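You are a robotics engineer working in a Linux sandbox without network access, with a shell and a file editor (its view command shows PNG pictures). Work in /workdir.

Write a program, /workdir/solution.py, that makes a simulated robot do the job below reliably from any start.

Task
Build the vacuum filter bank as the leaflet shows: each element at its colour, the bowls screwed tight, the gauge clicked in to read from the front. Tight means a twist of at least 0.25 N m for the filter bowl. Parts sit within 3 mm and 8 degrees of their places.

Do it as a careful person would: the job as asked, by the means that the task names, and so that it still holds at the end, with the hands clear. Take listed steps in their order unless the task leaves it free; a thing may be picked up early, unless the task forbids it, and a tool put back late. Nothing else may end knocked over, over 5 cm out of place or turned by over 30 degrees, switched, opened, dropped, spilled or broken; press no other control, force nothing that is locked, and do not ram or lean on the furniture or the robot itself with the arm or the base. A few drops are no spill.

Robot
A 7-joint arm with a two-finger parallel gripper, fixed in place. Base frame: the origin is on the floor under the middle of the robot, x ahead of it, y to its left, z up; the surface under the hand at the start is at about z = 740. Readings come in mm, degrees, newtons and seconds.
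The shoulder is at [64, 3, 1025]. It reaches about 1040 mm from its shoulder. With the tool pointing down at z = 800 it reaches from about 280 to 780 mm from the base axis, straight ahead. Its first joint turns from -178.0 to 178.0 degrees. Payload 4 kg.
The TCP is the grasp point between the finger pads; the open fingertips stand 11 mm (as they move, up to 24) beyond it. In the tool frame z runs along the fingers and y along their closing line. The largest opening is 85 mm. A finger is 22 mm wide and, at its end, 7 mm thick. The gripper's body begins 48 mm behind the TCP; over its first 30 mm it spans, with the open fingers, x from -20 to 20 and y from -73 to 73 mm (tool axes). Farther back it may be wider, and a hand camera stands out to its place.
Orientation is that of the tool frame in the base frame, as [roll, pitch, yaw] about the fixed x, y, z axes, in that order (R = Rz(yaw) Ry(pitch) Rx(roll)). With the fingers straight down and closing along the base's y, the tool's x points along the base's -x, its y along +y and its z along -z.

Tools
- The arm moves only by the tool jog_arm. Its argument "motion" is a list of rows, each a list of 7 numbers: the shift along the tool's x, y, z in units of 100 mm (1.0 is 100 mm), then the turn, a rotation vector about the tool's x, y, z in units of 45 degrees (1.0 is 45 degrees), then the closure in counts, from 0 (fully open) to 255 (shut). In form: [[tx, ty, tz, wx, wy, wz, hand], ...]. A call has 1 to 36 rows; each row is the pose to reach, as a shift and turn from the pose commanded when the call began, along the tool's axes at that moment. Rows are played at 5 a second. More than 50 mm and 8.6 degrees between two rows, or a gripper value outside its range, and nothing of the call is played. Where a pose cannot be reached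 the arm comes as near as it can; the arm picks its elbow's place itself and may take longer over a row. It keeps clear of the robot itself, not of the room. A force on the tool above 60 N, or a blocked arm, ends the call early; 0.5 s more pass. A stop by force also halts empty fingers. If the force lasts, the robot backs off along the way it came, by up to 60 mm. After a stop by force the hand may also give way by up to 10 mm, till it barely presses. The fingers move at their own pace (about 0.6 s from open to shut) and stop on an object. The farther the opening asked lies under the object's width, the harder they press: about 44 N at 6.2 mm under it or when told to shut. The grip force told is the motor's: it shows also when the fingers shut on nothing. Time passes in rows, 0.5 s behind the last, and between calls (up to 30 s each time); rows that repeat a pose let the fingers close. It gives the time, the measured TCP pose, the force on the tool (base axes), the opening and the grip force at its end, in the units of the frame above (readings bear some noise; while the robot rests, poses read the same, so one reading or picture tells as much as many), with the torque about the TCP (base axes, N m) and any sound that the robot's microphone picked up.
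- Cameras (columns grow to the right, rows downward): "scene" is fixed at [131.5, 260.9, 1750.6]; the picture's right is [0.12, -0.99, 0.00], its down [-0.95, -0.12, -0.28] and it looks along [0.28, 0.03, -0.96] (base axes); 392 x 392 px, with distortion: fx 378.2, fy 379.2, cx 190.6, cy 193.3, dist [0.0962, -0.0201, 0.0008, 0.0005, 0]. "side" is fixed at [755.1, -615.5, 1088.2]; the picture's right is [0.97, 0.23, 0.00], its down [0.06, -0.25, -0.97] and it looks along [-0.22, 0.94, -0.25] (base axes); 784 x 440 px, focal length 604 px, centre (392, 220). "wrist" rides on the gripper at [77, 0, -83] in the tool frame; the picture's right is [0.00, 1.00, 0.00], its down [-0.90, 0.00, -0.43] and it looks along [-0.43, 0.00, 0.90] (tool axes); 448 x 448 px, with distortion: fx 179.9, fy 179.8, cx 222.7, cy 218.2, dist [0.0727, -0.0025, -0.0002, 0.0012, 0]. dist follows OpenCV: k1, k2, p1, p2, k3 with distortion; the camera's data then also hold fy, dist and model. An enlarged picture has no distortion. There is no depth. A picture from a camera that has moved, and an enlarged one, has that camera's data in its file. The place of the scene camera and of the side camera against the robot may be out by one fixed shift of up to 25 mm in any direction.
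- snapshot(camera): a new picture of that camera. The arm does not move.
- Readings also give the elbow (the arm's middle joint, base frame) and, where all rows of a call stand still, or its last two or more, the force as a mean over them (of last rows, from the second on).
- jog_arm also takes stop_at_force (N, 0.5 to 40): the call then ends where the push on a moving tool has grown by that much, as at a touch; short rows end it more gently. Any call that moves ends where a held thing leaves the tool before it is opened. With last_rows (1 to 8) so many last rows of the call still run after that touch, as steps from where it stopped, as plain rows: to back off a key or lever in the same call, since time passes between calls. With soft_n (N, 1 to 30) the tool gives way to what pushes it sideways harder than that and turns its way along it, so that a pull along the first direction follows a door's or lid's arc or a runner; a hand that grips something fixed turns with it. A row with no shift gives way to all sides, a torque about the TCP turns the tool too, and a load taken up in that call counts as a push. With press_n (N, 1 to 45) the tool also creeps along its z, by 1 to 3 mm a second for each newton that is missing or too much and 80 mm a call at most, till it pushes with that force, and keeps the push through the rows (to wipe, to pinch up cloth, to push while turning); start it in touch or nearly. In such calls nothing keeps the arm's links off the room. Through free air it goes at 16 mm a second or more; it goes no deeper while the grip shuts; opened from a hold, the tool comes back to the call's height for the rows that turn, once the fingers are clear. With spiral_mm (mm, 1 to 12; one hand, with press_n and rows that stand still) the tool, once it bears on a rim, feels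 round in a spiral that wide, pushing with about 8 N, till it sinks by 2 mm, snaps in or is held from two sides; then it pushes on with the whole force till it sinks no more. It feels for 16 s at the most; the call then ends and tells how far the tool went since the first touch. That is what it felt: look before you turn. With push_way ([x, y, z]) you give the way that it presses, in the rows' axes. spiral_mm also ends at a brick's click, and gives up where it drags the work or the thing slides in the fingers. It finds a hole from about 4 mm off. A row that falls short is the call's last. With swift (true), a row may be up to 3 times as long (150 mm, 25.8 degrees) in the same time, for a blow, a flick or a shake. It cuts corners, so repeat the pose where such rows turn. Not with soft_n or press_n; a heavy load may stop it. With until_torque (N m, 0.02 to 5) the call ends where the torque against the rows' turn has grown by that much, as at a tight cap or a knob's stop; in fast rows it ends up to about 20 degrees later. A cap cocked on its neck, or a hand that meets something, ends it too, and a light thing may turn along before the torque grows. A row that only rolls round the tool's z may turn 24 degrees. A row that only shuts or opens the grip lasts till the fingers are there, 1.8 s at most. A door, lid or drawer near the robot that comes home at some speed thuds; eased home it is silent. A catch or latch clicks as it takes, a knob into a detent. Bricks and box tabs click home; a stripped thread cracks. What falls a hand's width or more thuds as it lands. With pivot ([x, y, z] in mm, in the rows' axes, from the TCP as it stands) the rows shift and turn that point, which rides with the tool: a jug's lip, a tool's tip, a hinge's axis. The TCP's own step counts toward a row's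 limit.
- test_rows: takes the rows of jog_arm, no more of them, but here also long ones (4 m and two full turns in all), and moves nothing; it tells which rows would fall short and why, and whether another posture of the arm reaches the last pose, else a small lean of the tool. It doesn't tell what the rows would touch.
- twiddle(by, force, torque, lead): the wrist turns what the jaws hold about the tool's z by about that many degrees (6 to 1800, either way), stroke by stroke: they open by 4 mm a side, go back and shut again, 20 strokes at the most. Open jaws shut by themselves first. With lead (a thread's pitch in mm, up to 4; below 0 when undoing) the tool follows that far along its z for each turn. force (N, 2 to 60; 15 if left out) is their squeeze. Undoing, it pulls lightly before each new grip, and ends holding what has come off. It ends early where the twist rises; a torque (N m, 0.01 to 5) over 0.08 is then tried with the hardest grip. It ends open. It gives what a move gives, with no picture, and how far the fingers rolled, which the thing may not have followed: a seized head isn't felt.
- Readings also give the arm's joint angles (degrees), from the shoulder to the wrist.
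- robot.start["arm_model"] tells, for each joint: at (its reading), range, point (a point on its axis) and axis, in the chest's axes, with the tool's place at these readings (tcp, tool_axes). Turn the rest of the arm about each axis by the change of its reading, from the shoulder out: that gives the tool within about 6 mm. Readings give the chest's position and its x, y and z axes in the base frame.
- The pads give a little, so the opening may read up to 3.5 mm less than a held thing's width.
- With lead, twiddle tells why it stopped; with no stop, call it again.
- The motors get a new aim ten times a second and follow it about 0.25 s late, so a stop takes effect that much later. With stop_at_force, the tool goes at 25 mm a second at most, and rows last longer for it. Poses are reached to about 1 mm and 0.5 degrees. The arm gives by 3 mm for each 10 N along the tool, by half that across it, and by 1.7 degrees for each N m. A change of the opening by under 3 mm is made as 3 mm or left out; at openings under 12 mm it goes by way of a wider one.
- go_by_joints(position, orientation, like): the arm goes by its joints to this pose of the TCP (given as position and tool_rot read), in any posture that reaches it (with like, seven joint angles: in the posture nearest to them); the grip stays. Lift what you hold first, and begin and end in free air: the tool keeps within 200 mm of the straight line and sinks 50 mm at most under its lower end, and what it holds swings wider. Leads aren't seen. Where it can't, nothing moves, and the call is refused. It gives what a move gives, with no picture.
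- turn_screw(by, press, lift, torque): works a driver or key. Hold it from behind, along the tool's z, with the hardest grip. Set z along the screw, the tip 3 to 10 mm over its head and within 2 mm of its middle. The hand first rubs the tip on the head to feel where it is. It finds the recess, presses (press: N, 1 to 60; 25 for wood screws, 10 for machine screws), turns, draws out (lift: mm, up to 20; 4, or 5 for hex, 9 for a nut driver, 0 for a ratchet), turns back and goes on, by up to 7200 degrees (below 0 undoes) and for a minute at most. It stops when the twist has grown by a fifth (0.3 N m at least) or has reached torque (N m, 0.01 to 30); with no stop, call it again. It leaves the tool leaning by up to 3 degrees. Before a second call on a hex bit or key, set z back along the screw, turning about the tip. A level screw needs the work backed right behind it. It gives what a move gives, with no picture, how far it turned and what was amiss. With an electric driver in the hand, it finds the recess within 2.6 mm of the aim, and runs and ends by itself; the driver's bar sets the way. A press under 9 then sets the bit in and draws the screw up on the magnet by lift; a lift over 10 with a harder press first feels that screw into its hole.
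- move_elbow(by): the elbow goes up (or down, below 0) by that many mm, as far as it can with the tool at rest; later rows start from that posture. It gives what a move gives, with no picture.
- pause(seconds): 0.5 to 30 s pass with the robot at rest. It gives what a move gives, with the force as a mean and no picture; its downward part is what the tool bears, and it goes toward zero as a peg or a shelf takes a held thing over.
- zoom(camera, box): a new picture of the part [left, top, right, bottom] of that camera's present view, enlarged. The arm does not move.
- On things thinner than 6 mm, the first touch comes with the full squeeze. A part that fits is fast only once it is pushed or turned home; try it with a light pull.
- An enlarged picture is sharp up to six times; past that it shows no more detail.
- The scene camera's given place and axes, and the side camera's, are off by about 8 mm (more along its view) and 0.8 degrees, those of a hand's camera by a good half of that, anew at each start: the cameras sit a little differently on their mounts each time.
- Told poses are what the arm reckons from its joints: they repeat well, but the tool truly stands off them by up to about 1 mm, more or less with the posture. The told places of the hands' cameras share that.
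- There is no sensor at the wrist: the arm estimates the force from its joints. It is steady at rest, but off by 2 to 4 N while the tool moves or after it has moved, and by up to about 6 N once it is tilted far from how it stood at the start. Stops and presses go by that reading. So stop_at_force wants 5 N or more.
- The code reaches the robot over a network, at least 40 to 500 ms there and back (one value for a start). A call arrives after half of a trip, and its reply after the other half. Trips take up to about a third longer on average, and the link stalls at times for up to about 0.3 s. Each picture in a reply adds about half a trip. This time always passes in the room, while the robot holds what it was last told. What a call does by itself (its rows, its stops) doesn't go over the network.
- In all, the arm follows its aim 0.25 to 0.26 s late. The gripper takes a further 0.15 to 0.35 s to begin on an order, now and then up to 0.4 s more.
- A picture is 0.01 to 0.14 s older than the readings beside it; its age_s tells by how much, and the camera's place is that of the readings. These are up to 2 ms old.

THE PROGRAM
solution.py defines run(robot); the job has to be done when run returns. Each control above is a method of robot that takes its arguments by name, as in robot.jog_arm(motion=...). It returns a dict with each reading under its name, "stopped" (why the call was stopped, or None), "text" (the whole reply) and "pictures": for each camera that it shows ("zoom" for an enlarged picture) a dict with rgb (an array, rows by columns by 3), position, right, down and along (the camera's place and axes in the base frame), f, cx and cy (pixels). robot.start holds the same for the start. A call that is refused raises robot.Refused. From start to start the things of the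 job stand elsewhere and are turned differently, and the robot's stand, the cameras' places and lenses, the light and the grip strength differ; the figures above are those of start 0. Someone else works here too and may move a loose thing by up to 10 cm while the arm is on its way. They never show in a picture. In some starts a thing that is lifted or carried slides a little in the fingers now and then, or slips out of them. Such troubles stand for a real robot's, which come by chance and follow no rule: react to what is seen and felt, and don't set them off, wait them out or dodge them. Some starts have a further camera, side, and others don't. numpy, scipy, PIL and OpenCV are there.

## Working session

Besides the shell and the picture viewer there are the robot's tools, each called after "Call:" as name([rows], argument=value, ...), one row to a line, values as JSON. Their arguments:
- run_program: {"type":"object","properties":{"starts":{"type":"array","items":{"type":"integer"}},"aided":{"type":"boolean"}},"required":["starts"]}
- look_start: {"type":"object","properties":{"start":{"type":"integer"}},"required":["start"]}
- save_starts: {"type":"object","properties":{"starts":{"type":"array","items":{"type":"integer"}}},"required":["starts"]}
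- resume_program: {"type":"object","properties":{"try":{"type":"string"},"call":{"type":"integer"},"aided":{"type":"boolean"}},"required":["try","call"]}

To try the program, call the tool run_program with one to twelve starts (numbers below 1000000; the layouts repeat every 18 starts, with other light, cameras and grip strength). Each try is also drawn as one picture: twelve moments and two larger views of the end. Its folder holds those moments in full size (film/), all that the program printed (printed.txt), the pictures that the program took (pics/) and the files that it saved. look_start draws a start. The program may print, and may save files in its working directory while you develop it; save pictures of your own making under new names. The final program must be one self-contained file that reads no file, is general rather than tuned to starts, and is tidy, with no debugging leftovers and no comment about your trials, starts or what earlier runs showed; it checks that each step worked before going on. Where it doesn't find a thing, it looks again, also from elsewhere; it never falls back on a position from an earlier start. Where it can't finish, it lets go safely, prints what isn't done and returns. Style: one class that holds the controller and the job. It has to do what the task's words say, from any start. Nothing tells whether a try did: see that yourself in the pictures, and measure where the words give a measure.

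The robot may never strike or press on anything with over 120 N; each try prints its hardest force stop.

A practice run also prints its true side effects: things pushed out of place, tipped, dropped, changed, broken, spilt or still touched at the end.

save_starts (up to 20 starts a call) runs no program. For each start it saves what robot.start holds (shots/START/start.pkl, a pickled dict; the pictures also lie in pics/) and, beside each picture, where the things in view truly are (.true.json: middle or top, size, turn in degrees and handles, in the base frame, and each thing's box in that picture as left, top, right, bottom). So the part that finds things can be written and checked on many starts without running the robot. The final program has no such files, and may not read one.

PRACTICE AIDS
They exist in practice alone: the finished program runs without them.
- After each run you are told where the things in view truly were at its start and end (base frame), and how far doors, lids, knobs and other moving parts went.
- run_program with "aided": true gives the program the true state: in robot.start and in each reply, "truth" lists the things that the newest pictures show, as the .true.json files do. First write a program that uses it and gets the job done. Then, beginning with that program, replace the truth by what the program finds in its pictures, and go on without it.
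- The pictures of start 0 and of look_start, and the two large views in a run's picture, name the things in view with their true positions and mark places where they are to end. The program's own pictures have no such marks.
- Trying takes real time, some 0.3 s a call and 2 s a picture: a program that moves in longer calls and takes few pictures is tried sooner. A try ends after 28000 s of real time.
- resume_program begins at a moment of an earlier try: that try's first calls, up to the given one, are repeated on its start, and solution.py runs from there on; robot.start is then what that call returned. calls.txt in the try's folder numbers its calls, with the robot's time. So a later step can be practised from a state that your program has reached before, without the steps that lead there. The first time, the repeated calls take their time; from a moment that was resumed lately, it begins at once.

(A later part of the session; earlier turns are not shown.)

```bash
cd /workdir && ls && wc -l src/*.py
```

```text
base.py
build.py
crop.py
dev.py
devlog.py
devrun.py
ed.py
evs.py
evx.py
exp1.py
exp10.py
exp11.py
exp12.py
exp13.py
exp14.py
exp15.py
exp2.py
exp3.py
exp4.py
exp5.py
exp6.py
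exp7.py
exp8.py
exp9.py
lg
m1.py
m2.py
m3.py
maps.py
mc.py
meas.py
mont.py
off.py
par_man.pkl
pics
plan.py
rep.py
runs
shots
show.py
show_truth.py
showh.py
showm.py
solution.py
src
start0
t1.py
t10.py
t11.py
t12.py
t2.py
t3.py
t4.py
t5.py
t6.py
t7.py
t8.py
t9.py
truth.py
v
    58 src/10_geom.py
    54 src/20_cam.py
   261 src/30_edges.py
    42 src/40_models.py
    71 src/45_parts.py
   231 src/50_find.py
   158 src/60_arm.py
    78 src/65_grip.py
   216 src/70_job.py
   172 src/75_scene.py
   209 src/80_handle.py
   253 src/85_fit.py
   147 src/90_run.py
  1950 total
```

View /workdir/v/a.png

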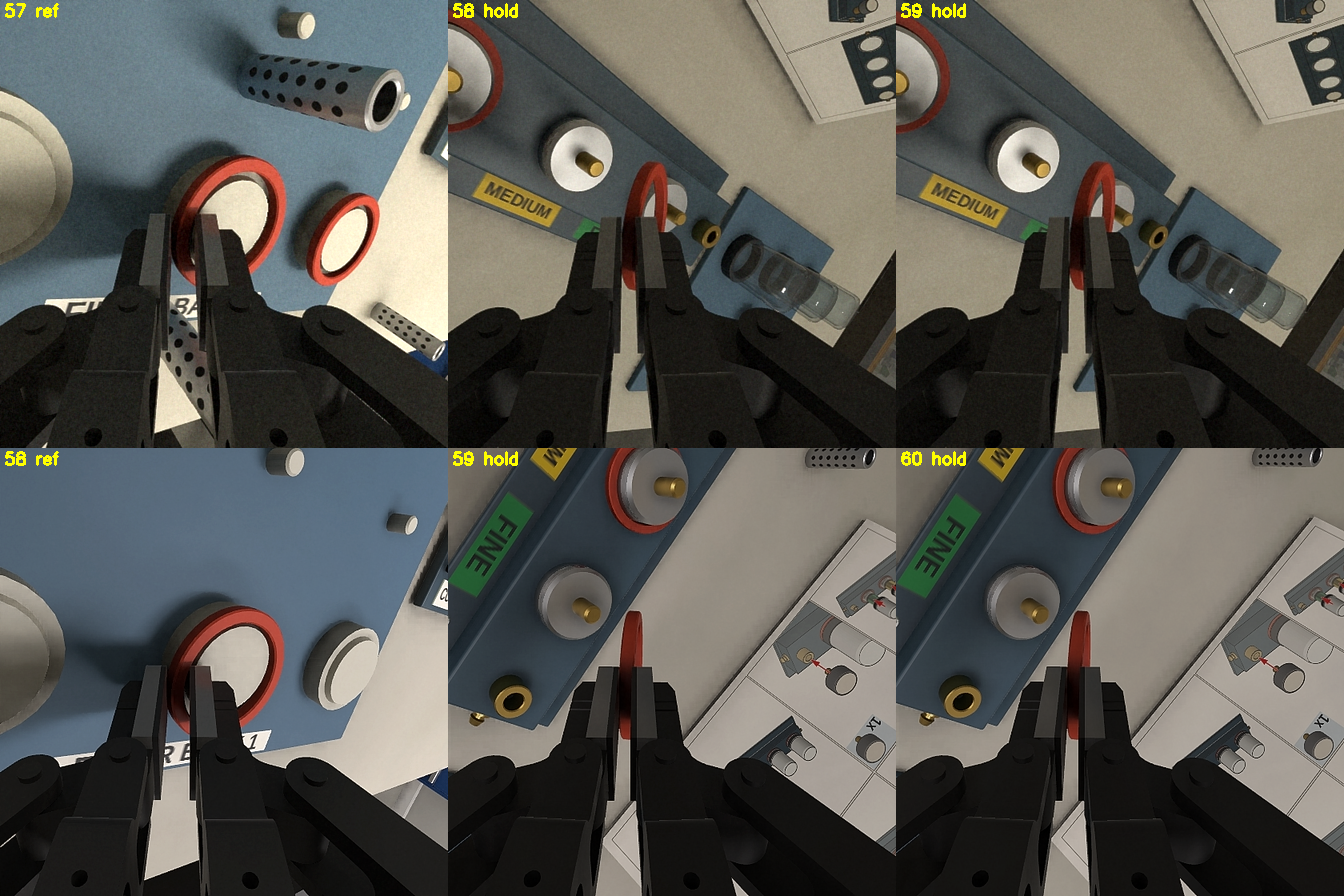

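```bash
cd /workdir && cat src/10_geom.py src/20_cam.py src/40_models.py src/45_parts.py src/65_grip.py
```

```text
import collections
import contextlib
import functools
import itertools
import math
from types import SimpleNamespace as Record

import cv2
import numpy as np
from scipy.spatial.transform import Rotation

UP = np.array([0.0, 0.0, 1.0])


# ---------------------------------------------------------------- poses (4 x 4, mm)

def unit(v):
    return v / np.maximum(np.linalg.norm(v, axis=-1, keepdims=True), 1e-12)


def pose(rotation=np.eye(3), position=(0.0, 0.0, 0.0)):
    T = np.eye(4)
    T[:3, :3], T[:3, 3] = rotation, position
    return T


def inverse(T):
    return pose(T[:3, :3].T, -T[:3, :3].T @ T[:3, 3])


def apply(T, points):
    return np.asarray(points, float) @ T[:3, :3].T + T[:3, 3]


def shift(x=0.0, y=0.0, z=0.0):
    return pose(position=(x, y, z))


def turn(x=0.0, y=0.0, z=0.0):
    """Rotation by a rotation vector in degrees."""
    return pose(cv2.Rodrigues(np.radians([x, y, z]).astype(float))[0])


def twist_of(T):
    """Shift (mm) and rotation vector (degrees) of a pose."""
    return T[:3, 3].copy(), Rotation.from_matrix(T[:3, :3]).as_rotvec(degrees=True)


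def angle_between(a, b):
    return math.degrees(math.acos(np.clip(unit(a) @ unit(b), -1.0, 1.0)))


def heading(v):
    return math.degrees(math.atan2(v[1], v[0]))


def wrap(degrees):
    return (degrees + 180.0) % 360.0 - 180.0


# ---------------------------------------------------------------- cameras

def told_camera(picture):
    """Pose of a picture's camera as told: x right, y down, z along the view."""
    u, _, vt = np.linalg.svd(np.array([picture["right"], picture["down"], picture["along"]], float).T)
    return pose(u @ vt, picture["position"])


def make_view(picture, camera):
    """A picture, freed of distortion, with its lens data, its camera's pose and its colour gradients."""
    rgb = np.asarray(picture["rgb"], np.float32)
    focal = np.array([picture["f"], picture.get("fy", picture["f"])], float)
    centre = np.array([picture["cx"], picture["cy"]], float) - 0.5
    shown = np.ones(rgb.shape[:2], np.float32)
    if "dist" in picture:
        lens = np.array([[focal[0], 0, centre[0]], [0, focal[1], centre[1]], [0, 0, 1]])
        maps = cv2.initUndistortRectifyMap(lens, np.array(picture["dist"], float), None, lens,
                                           rgb.shape[1::-1], cv2.CV_32FC1)
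        rgb = cv2.remap(rgb, *maps, cv2.INTER_LINEAR, borderMode=cv2.BORDER_REPLICATE)
        shown = cv2.remap(shown, *maps, cv2.INTER_NEAREST)
    tone = cv2.GaussianBlur(np.sqrt(rgb + 4.0), (0, 0), 0.8)
    gx, gy = (cv2.Scharr(tone, cv2.CV_32F, dx, 1 - dx, scale=1 / 32) for dx in (1, 0))
    grain = float(np.percentile(np.sqrt((gx ** 2 + gy ** 2).sum(2)), 35))
    return Record(rgb=rgb, open=shown, gx=gx, gy=gy, faint=max(0.06, 2.2 * grain), camera=camera,
                  size=np.array(rgb.shape[1::-1]), focal=focal, centre=centre)


def project(view, points, camera=None):
    """Pixels of base-frame points; points behind the camera land far outside."""
    camera = view.camera if camera is None else camera
    v = (np.asarray(points, float) - camera[:3, 3]) @ camera[:3, :3]
    return view.centre + view.focal * v[..., :2] / np.maximum(v[..., 2:], 1e-3)


def on_level(view, pixels, z):
    """Where the rays of pixels meet the level plane at height z."""
    flat = (np.asarray(pixels, float) - view.centre) / view.focal
    rays = np.concatenate([flat, np.ones_like(flat[..., :1])], -1) @ view.camera[:3, :3].T
    return view.camera[:3, 3] + rays * (z - view.camera[2, 3]) / np.minimum(rays[..., 2:], -0.02)


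def inside(view, pixels, margin=2.0):
    return np.all((pixels >= margin) & (pixels <= view.size - 1 - margin), axis=-1)


def sample(image, pixels):
    """Bilinear samples of an image at an array of pixels."""
    flat = np.clip(pixels, -1e4, 1e4).reshape(1, -1, 2).astype(np.float32)
    parts = [cv2.remap(image, flat[:, k:k + 30000], None, cv2.INTER_LINEAR, borderMode=cv2.BORDER_REPLICATE)[0]
             for k in range(0, flat.shape[1], 30000)]
    values = np.concatenate(parts) if parts else np.zeros((0,) + image.shape[2:], image.dtype)
    return values.reshape(pixels.shape[:-1] + image.shape[2:])


# ---------------------------------------------------------------- the things of the job
# Manifold, boards and leaflet: x to the right and y to the back as seen from the front, z up from the table.
# Parts: z along the axis, from the end that goes down.

TABLE_Z = 740.0
BOARD_TOP, STAND_TOP = 8.0, 18.0
STATIONS = (-102.0, -25.0, 52.0)
SOCKET_X = 114.9
SEATS, SOCKET = (*STATIONS, SOCKET_X), len(STATIONS)
BAR_TOP, BOSS_TOP, SPIGOT_TOP, SOCKET_TOP = 30.8, 45.0, 61.0, 43.6


def label_points(x):
    """Points of a station's label that its writing leaves free."""
    return np.array([(x + dx, y, 8.2) for dx in np.linspace(-25, 25, 7) for y in (-50.8, -37.4)])


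MANIFOLD = make_shape(
    cylinders=[c for x in STATIONS for c in ((x, 0, 20.4, BAR_TOP, 42.6), (x, 0, 18.55, 42.6, BOSS_TOP),
                                             (x, 0, 4.76, BOSS_TOP, 59.7))] + [(SOCKET_X, 0, 9.6, BAR_TOP, SOCKET_TOP)],
    circles=[c for x in STATIONS for c in ((x, 0, 20.4, 42.6), (x, 0, 18.55, BOSS_TOP), (x, 0, 4.76, 59.7))]
    + [(SOCKET_X, 0, 9.6, SOCKET_TOP), (SOCKET_X, 0, 5.37, SOCKET_TOP)],
    boxes=[((-134.3, -31.2, 8), (132.5, 31.2, BAR_TOP)), ((-141.5, -56, 0), (137.5, 55.5, 7.5))],
    lines=[line for x in STATIONS for line in rectangle(x - 28, x + 28, -52.5, -35.7, 8.2)]
    + rectangle(-141.5, 137.5, -56, 55.5, 7.5))

BOARD = make_shape(boxes=[((-130, -120, 0), (130, 120, BOARD_TOP))],
                   lines=rectangle(-129.8, 129.8, -119.8, 119.8, 7.75) + rectangle(-55.1, 55.1, -117.3, -105, 8.1))
BOARD_RIM = make_shape(boxes=[((x0, y0, 0), (x1, y1, BOARD_TOP)) for (x0, y0, _), (x1, y1, _) in rectangle(-130, 130, -120, 120, 0)])
BOARD_LABEL = ((-55, -117, 0), (55, -105, BOARD_TOP))
RING_STANDS = make_shape(
    cylinders=[c for x in (-85, 0, 85) for c in ((x, -66, 23, 8, 15), (x, -66, 18, 15, 21), (x, 8, 4.5, 8, 17.5))],
    circles=[(x, -66, 18.1, 21) for x in (-85, 0, 85)], boxes=[BOARD_LABEL])
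GAUGE_BLOCK = make_shape(cylinders=[(0, -50, 17.5, 8, 22)], boxes=[BOARD_LABEL])

LEAFLET_LEAN = turn(x=62.0)
LEAFLET = make_shape(
    boxes=[((-210, 0, -6), (210, 300, -0.5)), ((-150, 40, -120), (150, 240, -6))],
    lines=rectangle(-210, 210, 0, 300, 0) + [((-202, y, 0), (202, y, 0)) for y in (136, 264)]
    + [((x, 8, 0), (x, 264, 0)) for x in (-101, 0, 101)])


def make_kind(name, shape, paint, rests, width, wall, bites, hover, entry, seat, lands=4.0, either_way=False):
    """A kind of part.

    paint: circles (radius, z) on the surface that bears its colour.  rests: the tilts that it can come to rest in.
    width, wall: its width between the jaws and the stretch of its axis that has this width.
    bites: where on its axis the pads take it and how far their tips pass that point, the best first.
    hover, entry, seat: the heights of its foot over the table where its mate shows under it, where it meets it
    and where it is home.  lands: how far over home it may come to rest once it has found its mate.
    either_way: its two ends are alike.
    """
    skin = [circle_points(0, 0, r, z, 16) for _, _, r, bottom, top in (*shape.cylinders, *shape.glass)
            for z in np.linspace(bottom, top, 2 + int((top - bottom) / 10))]
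    skin, height = np.concatenate(skin), shape.bounds[1, 2]
    return Record(name=name, shape=shape, paint=np.concatenate([circle_points(0, 0, r, z, 24) for r, z in paint]),
                  rests=rests, width=width, wall=wall, bites=bites, hover=hover, entry=entry, seat=seat,
                  lands=lands, either_way=either_way,
                  height=height, middle=height / 2 * UP, skin=skin, balls=np.column_stack([skin, np.zeros(len(skin))]),
                  other_way=shift(z=height) @ turn(y=180), size=float(np.linalg.norm(np.ptp(shape.bounds, axis=0)[1:])))


def hollow(outer, inner, height, bevel=0.0):
    return make_shape(cylinders=[(0, 0, outer, 0, height)], bore=inner if height < inner else 0.0,
                      circles=[(0, 0, r, z) for r in (outer, inner) for z in (bevel, height - bevel)])


RING = make_kind(
    "seal ring", hollow(26.0, 20.8, 5.0, bevel=0.7), paint=[(23.4, 0), (23.4, 5)], rests=(0, 25, 50), either_way=True,
    width=52.0, wall=(0, 5), bites=[], hover=76.0, entry=BOSS_TOP, seat=BAR_TOP)
TUBE = make_kind(
    "core tube", hollow(7.9, 5.25, 50.0), paint=[(6.5, 0), (6.5, 50)], rests=(0, 90), either_way=True,
    width=16.0, wall=(0, 50), bites=[(37, 10), (34, 4), (32, 1), (32, -2), (20, 0)], hover=80.0, entry=SPIGOT_TOP, seat=BOSS_TOP)
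ELEMENT = make_kind(
    "filter element", hollow(16.15, 9.1, 42.0), paint=[(12.5, 0), (16.0, 21), (12.5, 42)], rests=(0, 18, 90), either_way=True,
    width=32.9, wall=(0, 42), bites=[(31, 10), (29, 4)], hover=150.0, entry=BOSS_TOP + TUBE.height, seat=BOSS_TOP)
BOWL = make_kind(
    "filter bowl",
    make_shape(cylinders=[(0, 0, 25.8, 0, 12.1)], glass=[(0, 0, 24.5, 12.1, 60), (0, 0, 22, 60, 68.4)],
               dome=(15.5, 60, 9), circles=[(0, 0, r, z) for r in (25.8, 21.2) for z in (0, 12.1)]),
    paint=[(23.4, 0), (25.8, 6), (23.4, 12.1)], rests=(0, 91, 180),
    width=49.0, wall=(13, 60), bites=[(47, 9), (40, 8)], hover=125.0, entry=BOSS_TOP, seat=BAR_TOP + RING.height, lands=7.0)
GAUGE = make_kind(
    "vacuum gauge",
    make_shape(cylinders=[(0, 0, 19.9, 17.5, 34), (0, 0, 18, 34, 35), (0, 0, 7, 11, 17.5), (0, 0, 4.9, 0, 11)],
               circles=[(0, 0, 18, 35), (0, 0, 19.75, 34), (0, 0, 19.75, 17.5), (0, 0, 4.9, 0)]),
    paint=[(5, 35), (12, 35)], rests=(0, 50, 90, 180),
    width=40.0, wall=(17.5, 34), bites=[(26, 10), (26, 5)], hover=70.0, entry=SOCKET_TOP, seat=SOCKET_TOP - 11.0)
KINDS = (RING, TUBE, ELEMENT, BOWL, GAUGE)
NEEDLE_AT_REST = 210.0
HOLE_PITCH = 6.67
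THREAD_PITCH, THREAD_TURN = 2.0, 1080.0


def seat_of(kind, station):
    return shift(SEATS[station], 0.0, kind.seat)


def at_home(kind, home, T):
    """Whether a part at T sits in the seat that is at home."""
    off, height = twist_of(inverse(home) @ T)[0], 4.5 if kind in (TUBE, ELEMENT) else 2.4
    return np.hypot(*off[:2]) < 2.0 and abs(off[2]) < height and angle_between(T[:3, 2], UP) < 5.0


def middle_of(kind, T):
    return apply(T, kind.middle)


def set_on_origin(kind, T):
    """The shift that brings a part's middle over the origin and its lowest point to height nil."""
    return shift(*-middle_of(kind, T)[:2], -apply(T, kind.skin)[:, 2].min())


# ---------------------------------------------------------------- ways to hold a part

PAD_HALF_WIDTH, PAD_LENGTH = 11.0, 36.0
JAW_PLAY, SQUEEZE, APPROACH = 11.0, 12.0, 85.0
STEEPEST = 77.0
RING_WALL = 9.0
HOLD_VIEW = 170.0

# How a part may have moved between the pads: the spread of its pose, the swings to try, and the doubt about it.
SLIPS = (((0.02, 0.25, 3, 0.02, 0.02, 0.02), (0,), 0.0), ((3, 0.25, 3, 0.3, 5, 0.3), (0, -9, 9, -22, 22), 0.1))
RING_SLIPS = (((2, 0.25, 1, 5, 5, 5), (0, -9, 9, -22, 22), 0.0),)


def make_grip(T, width, cost, lean=0.0, short=0.0, slack=0.0):
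    """A way to hold a part: the tool's pose in the part's frame and the width between the pads.

    lean: of the fingers from the part's axis.  short: how far over its seat the part has to be let go.
    slack: how far the rounded fingertips may seem to reach into what the part rests on.
    """
    return Record(pose=T, width=width, cost=cost, lean=lean, short=short, slack=slack, play=min(JAW_PLAY, width - 1.5))


def ring_grips():
    """A ring is taken by its wall, so that it stays round: on its stand with the outer finger slanting under it."""
    def by_wall(side, tilt, depth):
        return (shift(z=RING.height / 2) @ POINT_DOWN @ shift(y=23.3 * side) @ turn(x=tilt * side)
                @ shift(y=-1.5 * side, z=depth - tip_reach(RING_WALL)))

    return [grip for side in (-1, 1) for grip in (make_grip(by_wall(side, 32.0, 5.3), RING_WALL, 0.0, short=11.5, slack=4.0),
                                                  make_grip(by_wall(side, 0.0, 2.2), RING_WALL, 3.0, short=25.5, slack=0.5))]


def end_grips(kind):
    """A part with flat ends that lies against something can be taken by these ends."""
    return [make_grip(shift(*kind.middle) @ turn(x=90) @ shift(x=aside, z=0.3 * kind.width - less - tip_reach(kind.height)),
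                      kind.height, 8.0 + abs(aside) / 30 + 0.4 * less, lean=90.0)
            for aside in (0, -6, 6) for less in (0, 5)]


def grips_for(kind):
    """Ways to take a part."""
    if kind is RING:
        return ring_grips()
    low, high = kind.wall
    axis, tips, grips = np.linspace(low, high, 50)[:, None] * UP, tip_reach(kind.width), []
    for lean, (rank, (at, depth)) in itertools.product(range(-150, 151, 15), enumerate(kind.bites)):
        T = shift(z=at) @ turn(y=lean) @ POINT_DOWN @ shift(z=depth - tips)
        x, _, z = apply(inverse(T), axis).T
        on_pad = (np.abs(x) < PAD_HALF_WIDTH) & (z < tips) & (z > tips - PAD_LENGTH)
        if on_pad.mean() >= min(10.0 / (high - low), 0.75):
            grips.append(make_grip(T, kind.width, 0.5 * rank, abs(lean)))
    return grips + ([] if kind is BOWL else end_grips(kind))


def bowl_grip_height(turned):
    """The TCP's height over the seat, for a grip on a bowl that has been screwed on by so many degrees."""
    at, depth = BOWL.bites[0]
    return at - depth + tip_reach(BOWL.width) + THREAD_PITCH * max(THREAD_TURN - turned, 0.0) / 360


def slant(tool):
    """How far the fingers point off straight down."""
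    return angle_between(tool[:3, 2], -UP)


def presenting(kind, in_hand, lying=False):
    """The tool pose that stands a held part on the origin, or lays it there."""
    axis = (POINT_DOWN @ in_hand)[:3, 2]
    goal = unit(axis * (1, 1, 0)) if lying else UP
    tool = turn(*unit(np.cross(axis, goal)) * angle_between(axis, goal)) @ POINT_DOWN
    return set_on_origin(kind, tool @ in_hand) @ tool


def facing_hand(kind, in_hand):
    """A held part's pose, named so that a part with like ends has its top toward the hand."""
    return in_hand @ kind.other_way if kind.either_way and in_hand[2, 2] > 0 else in_hand
```

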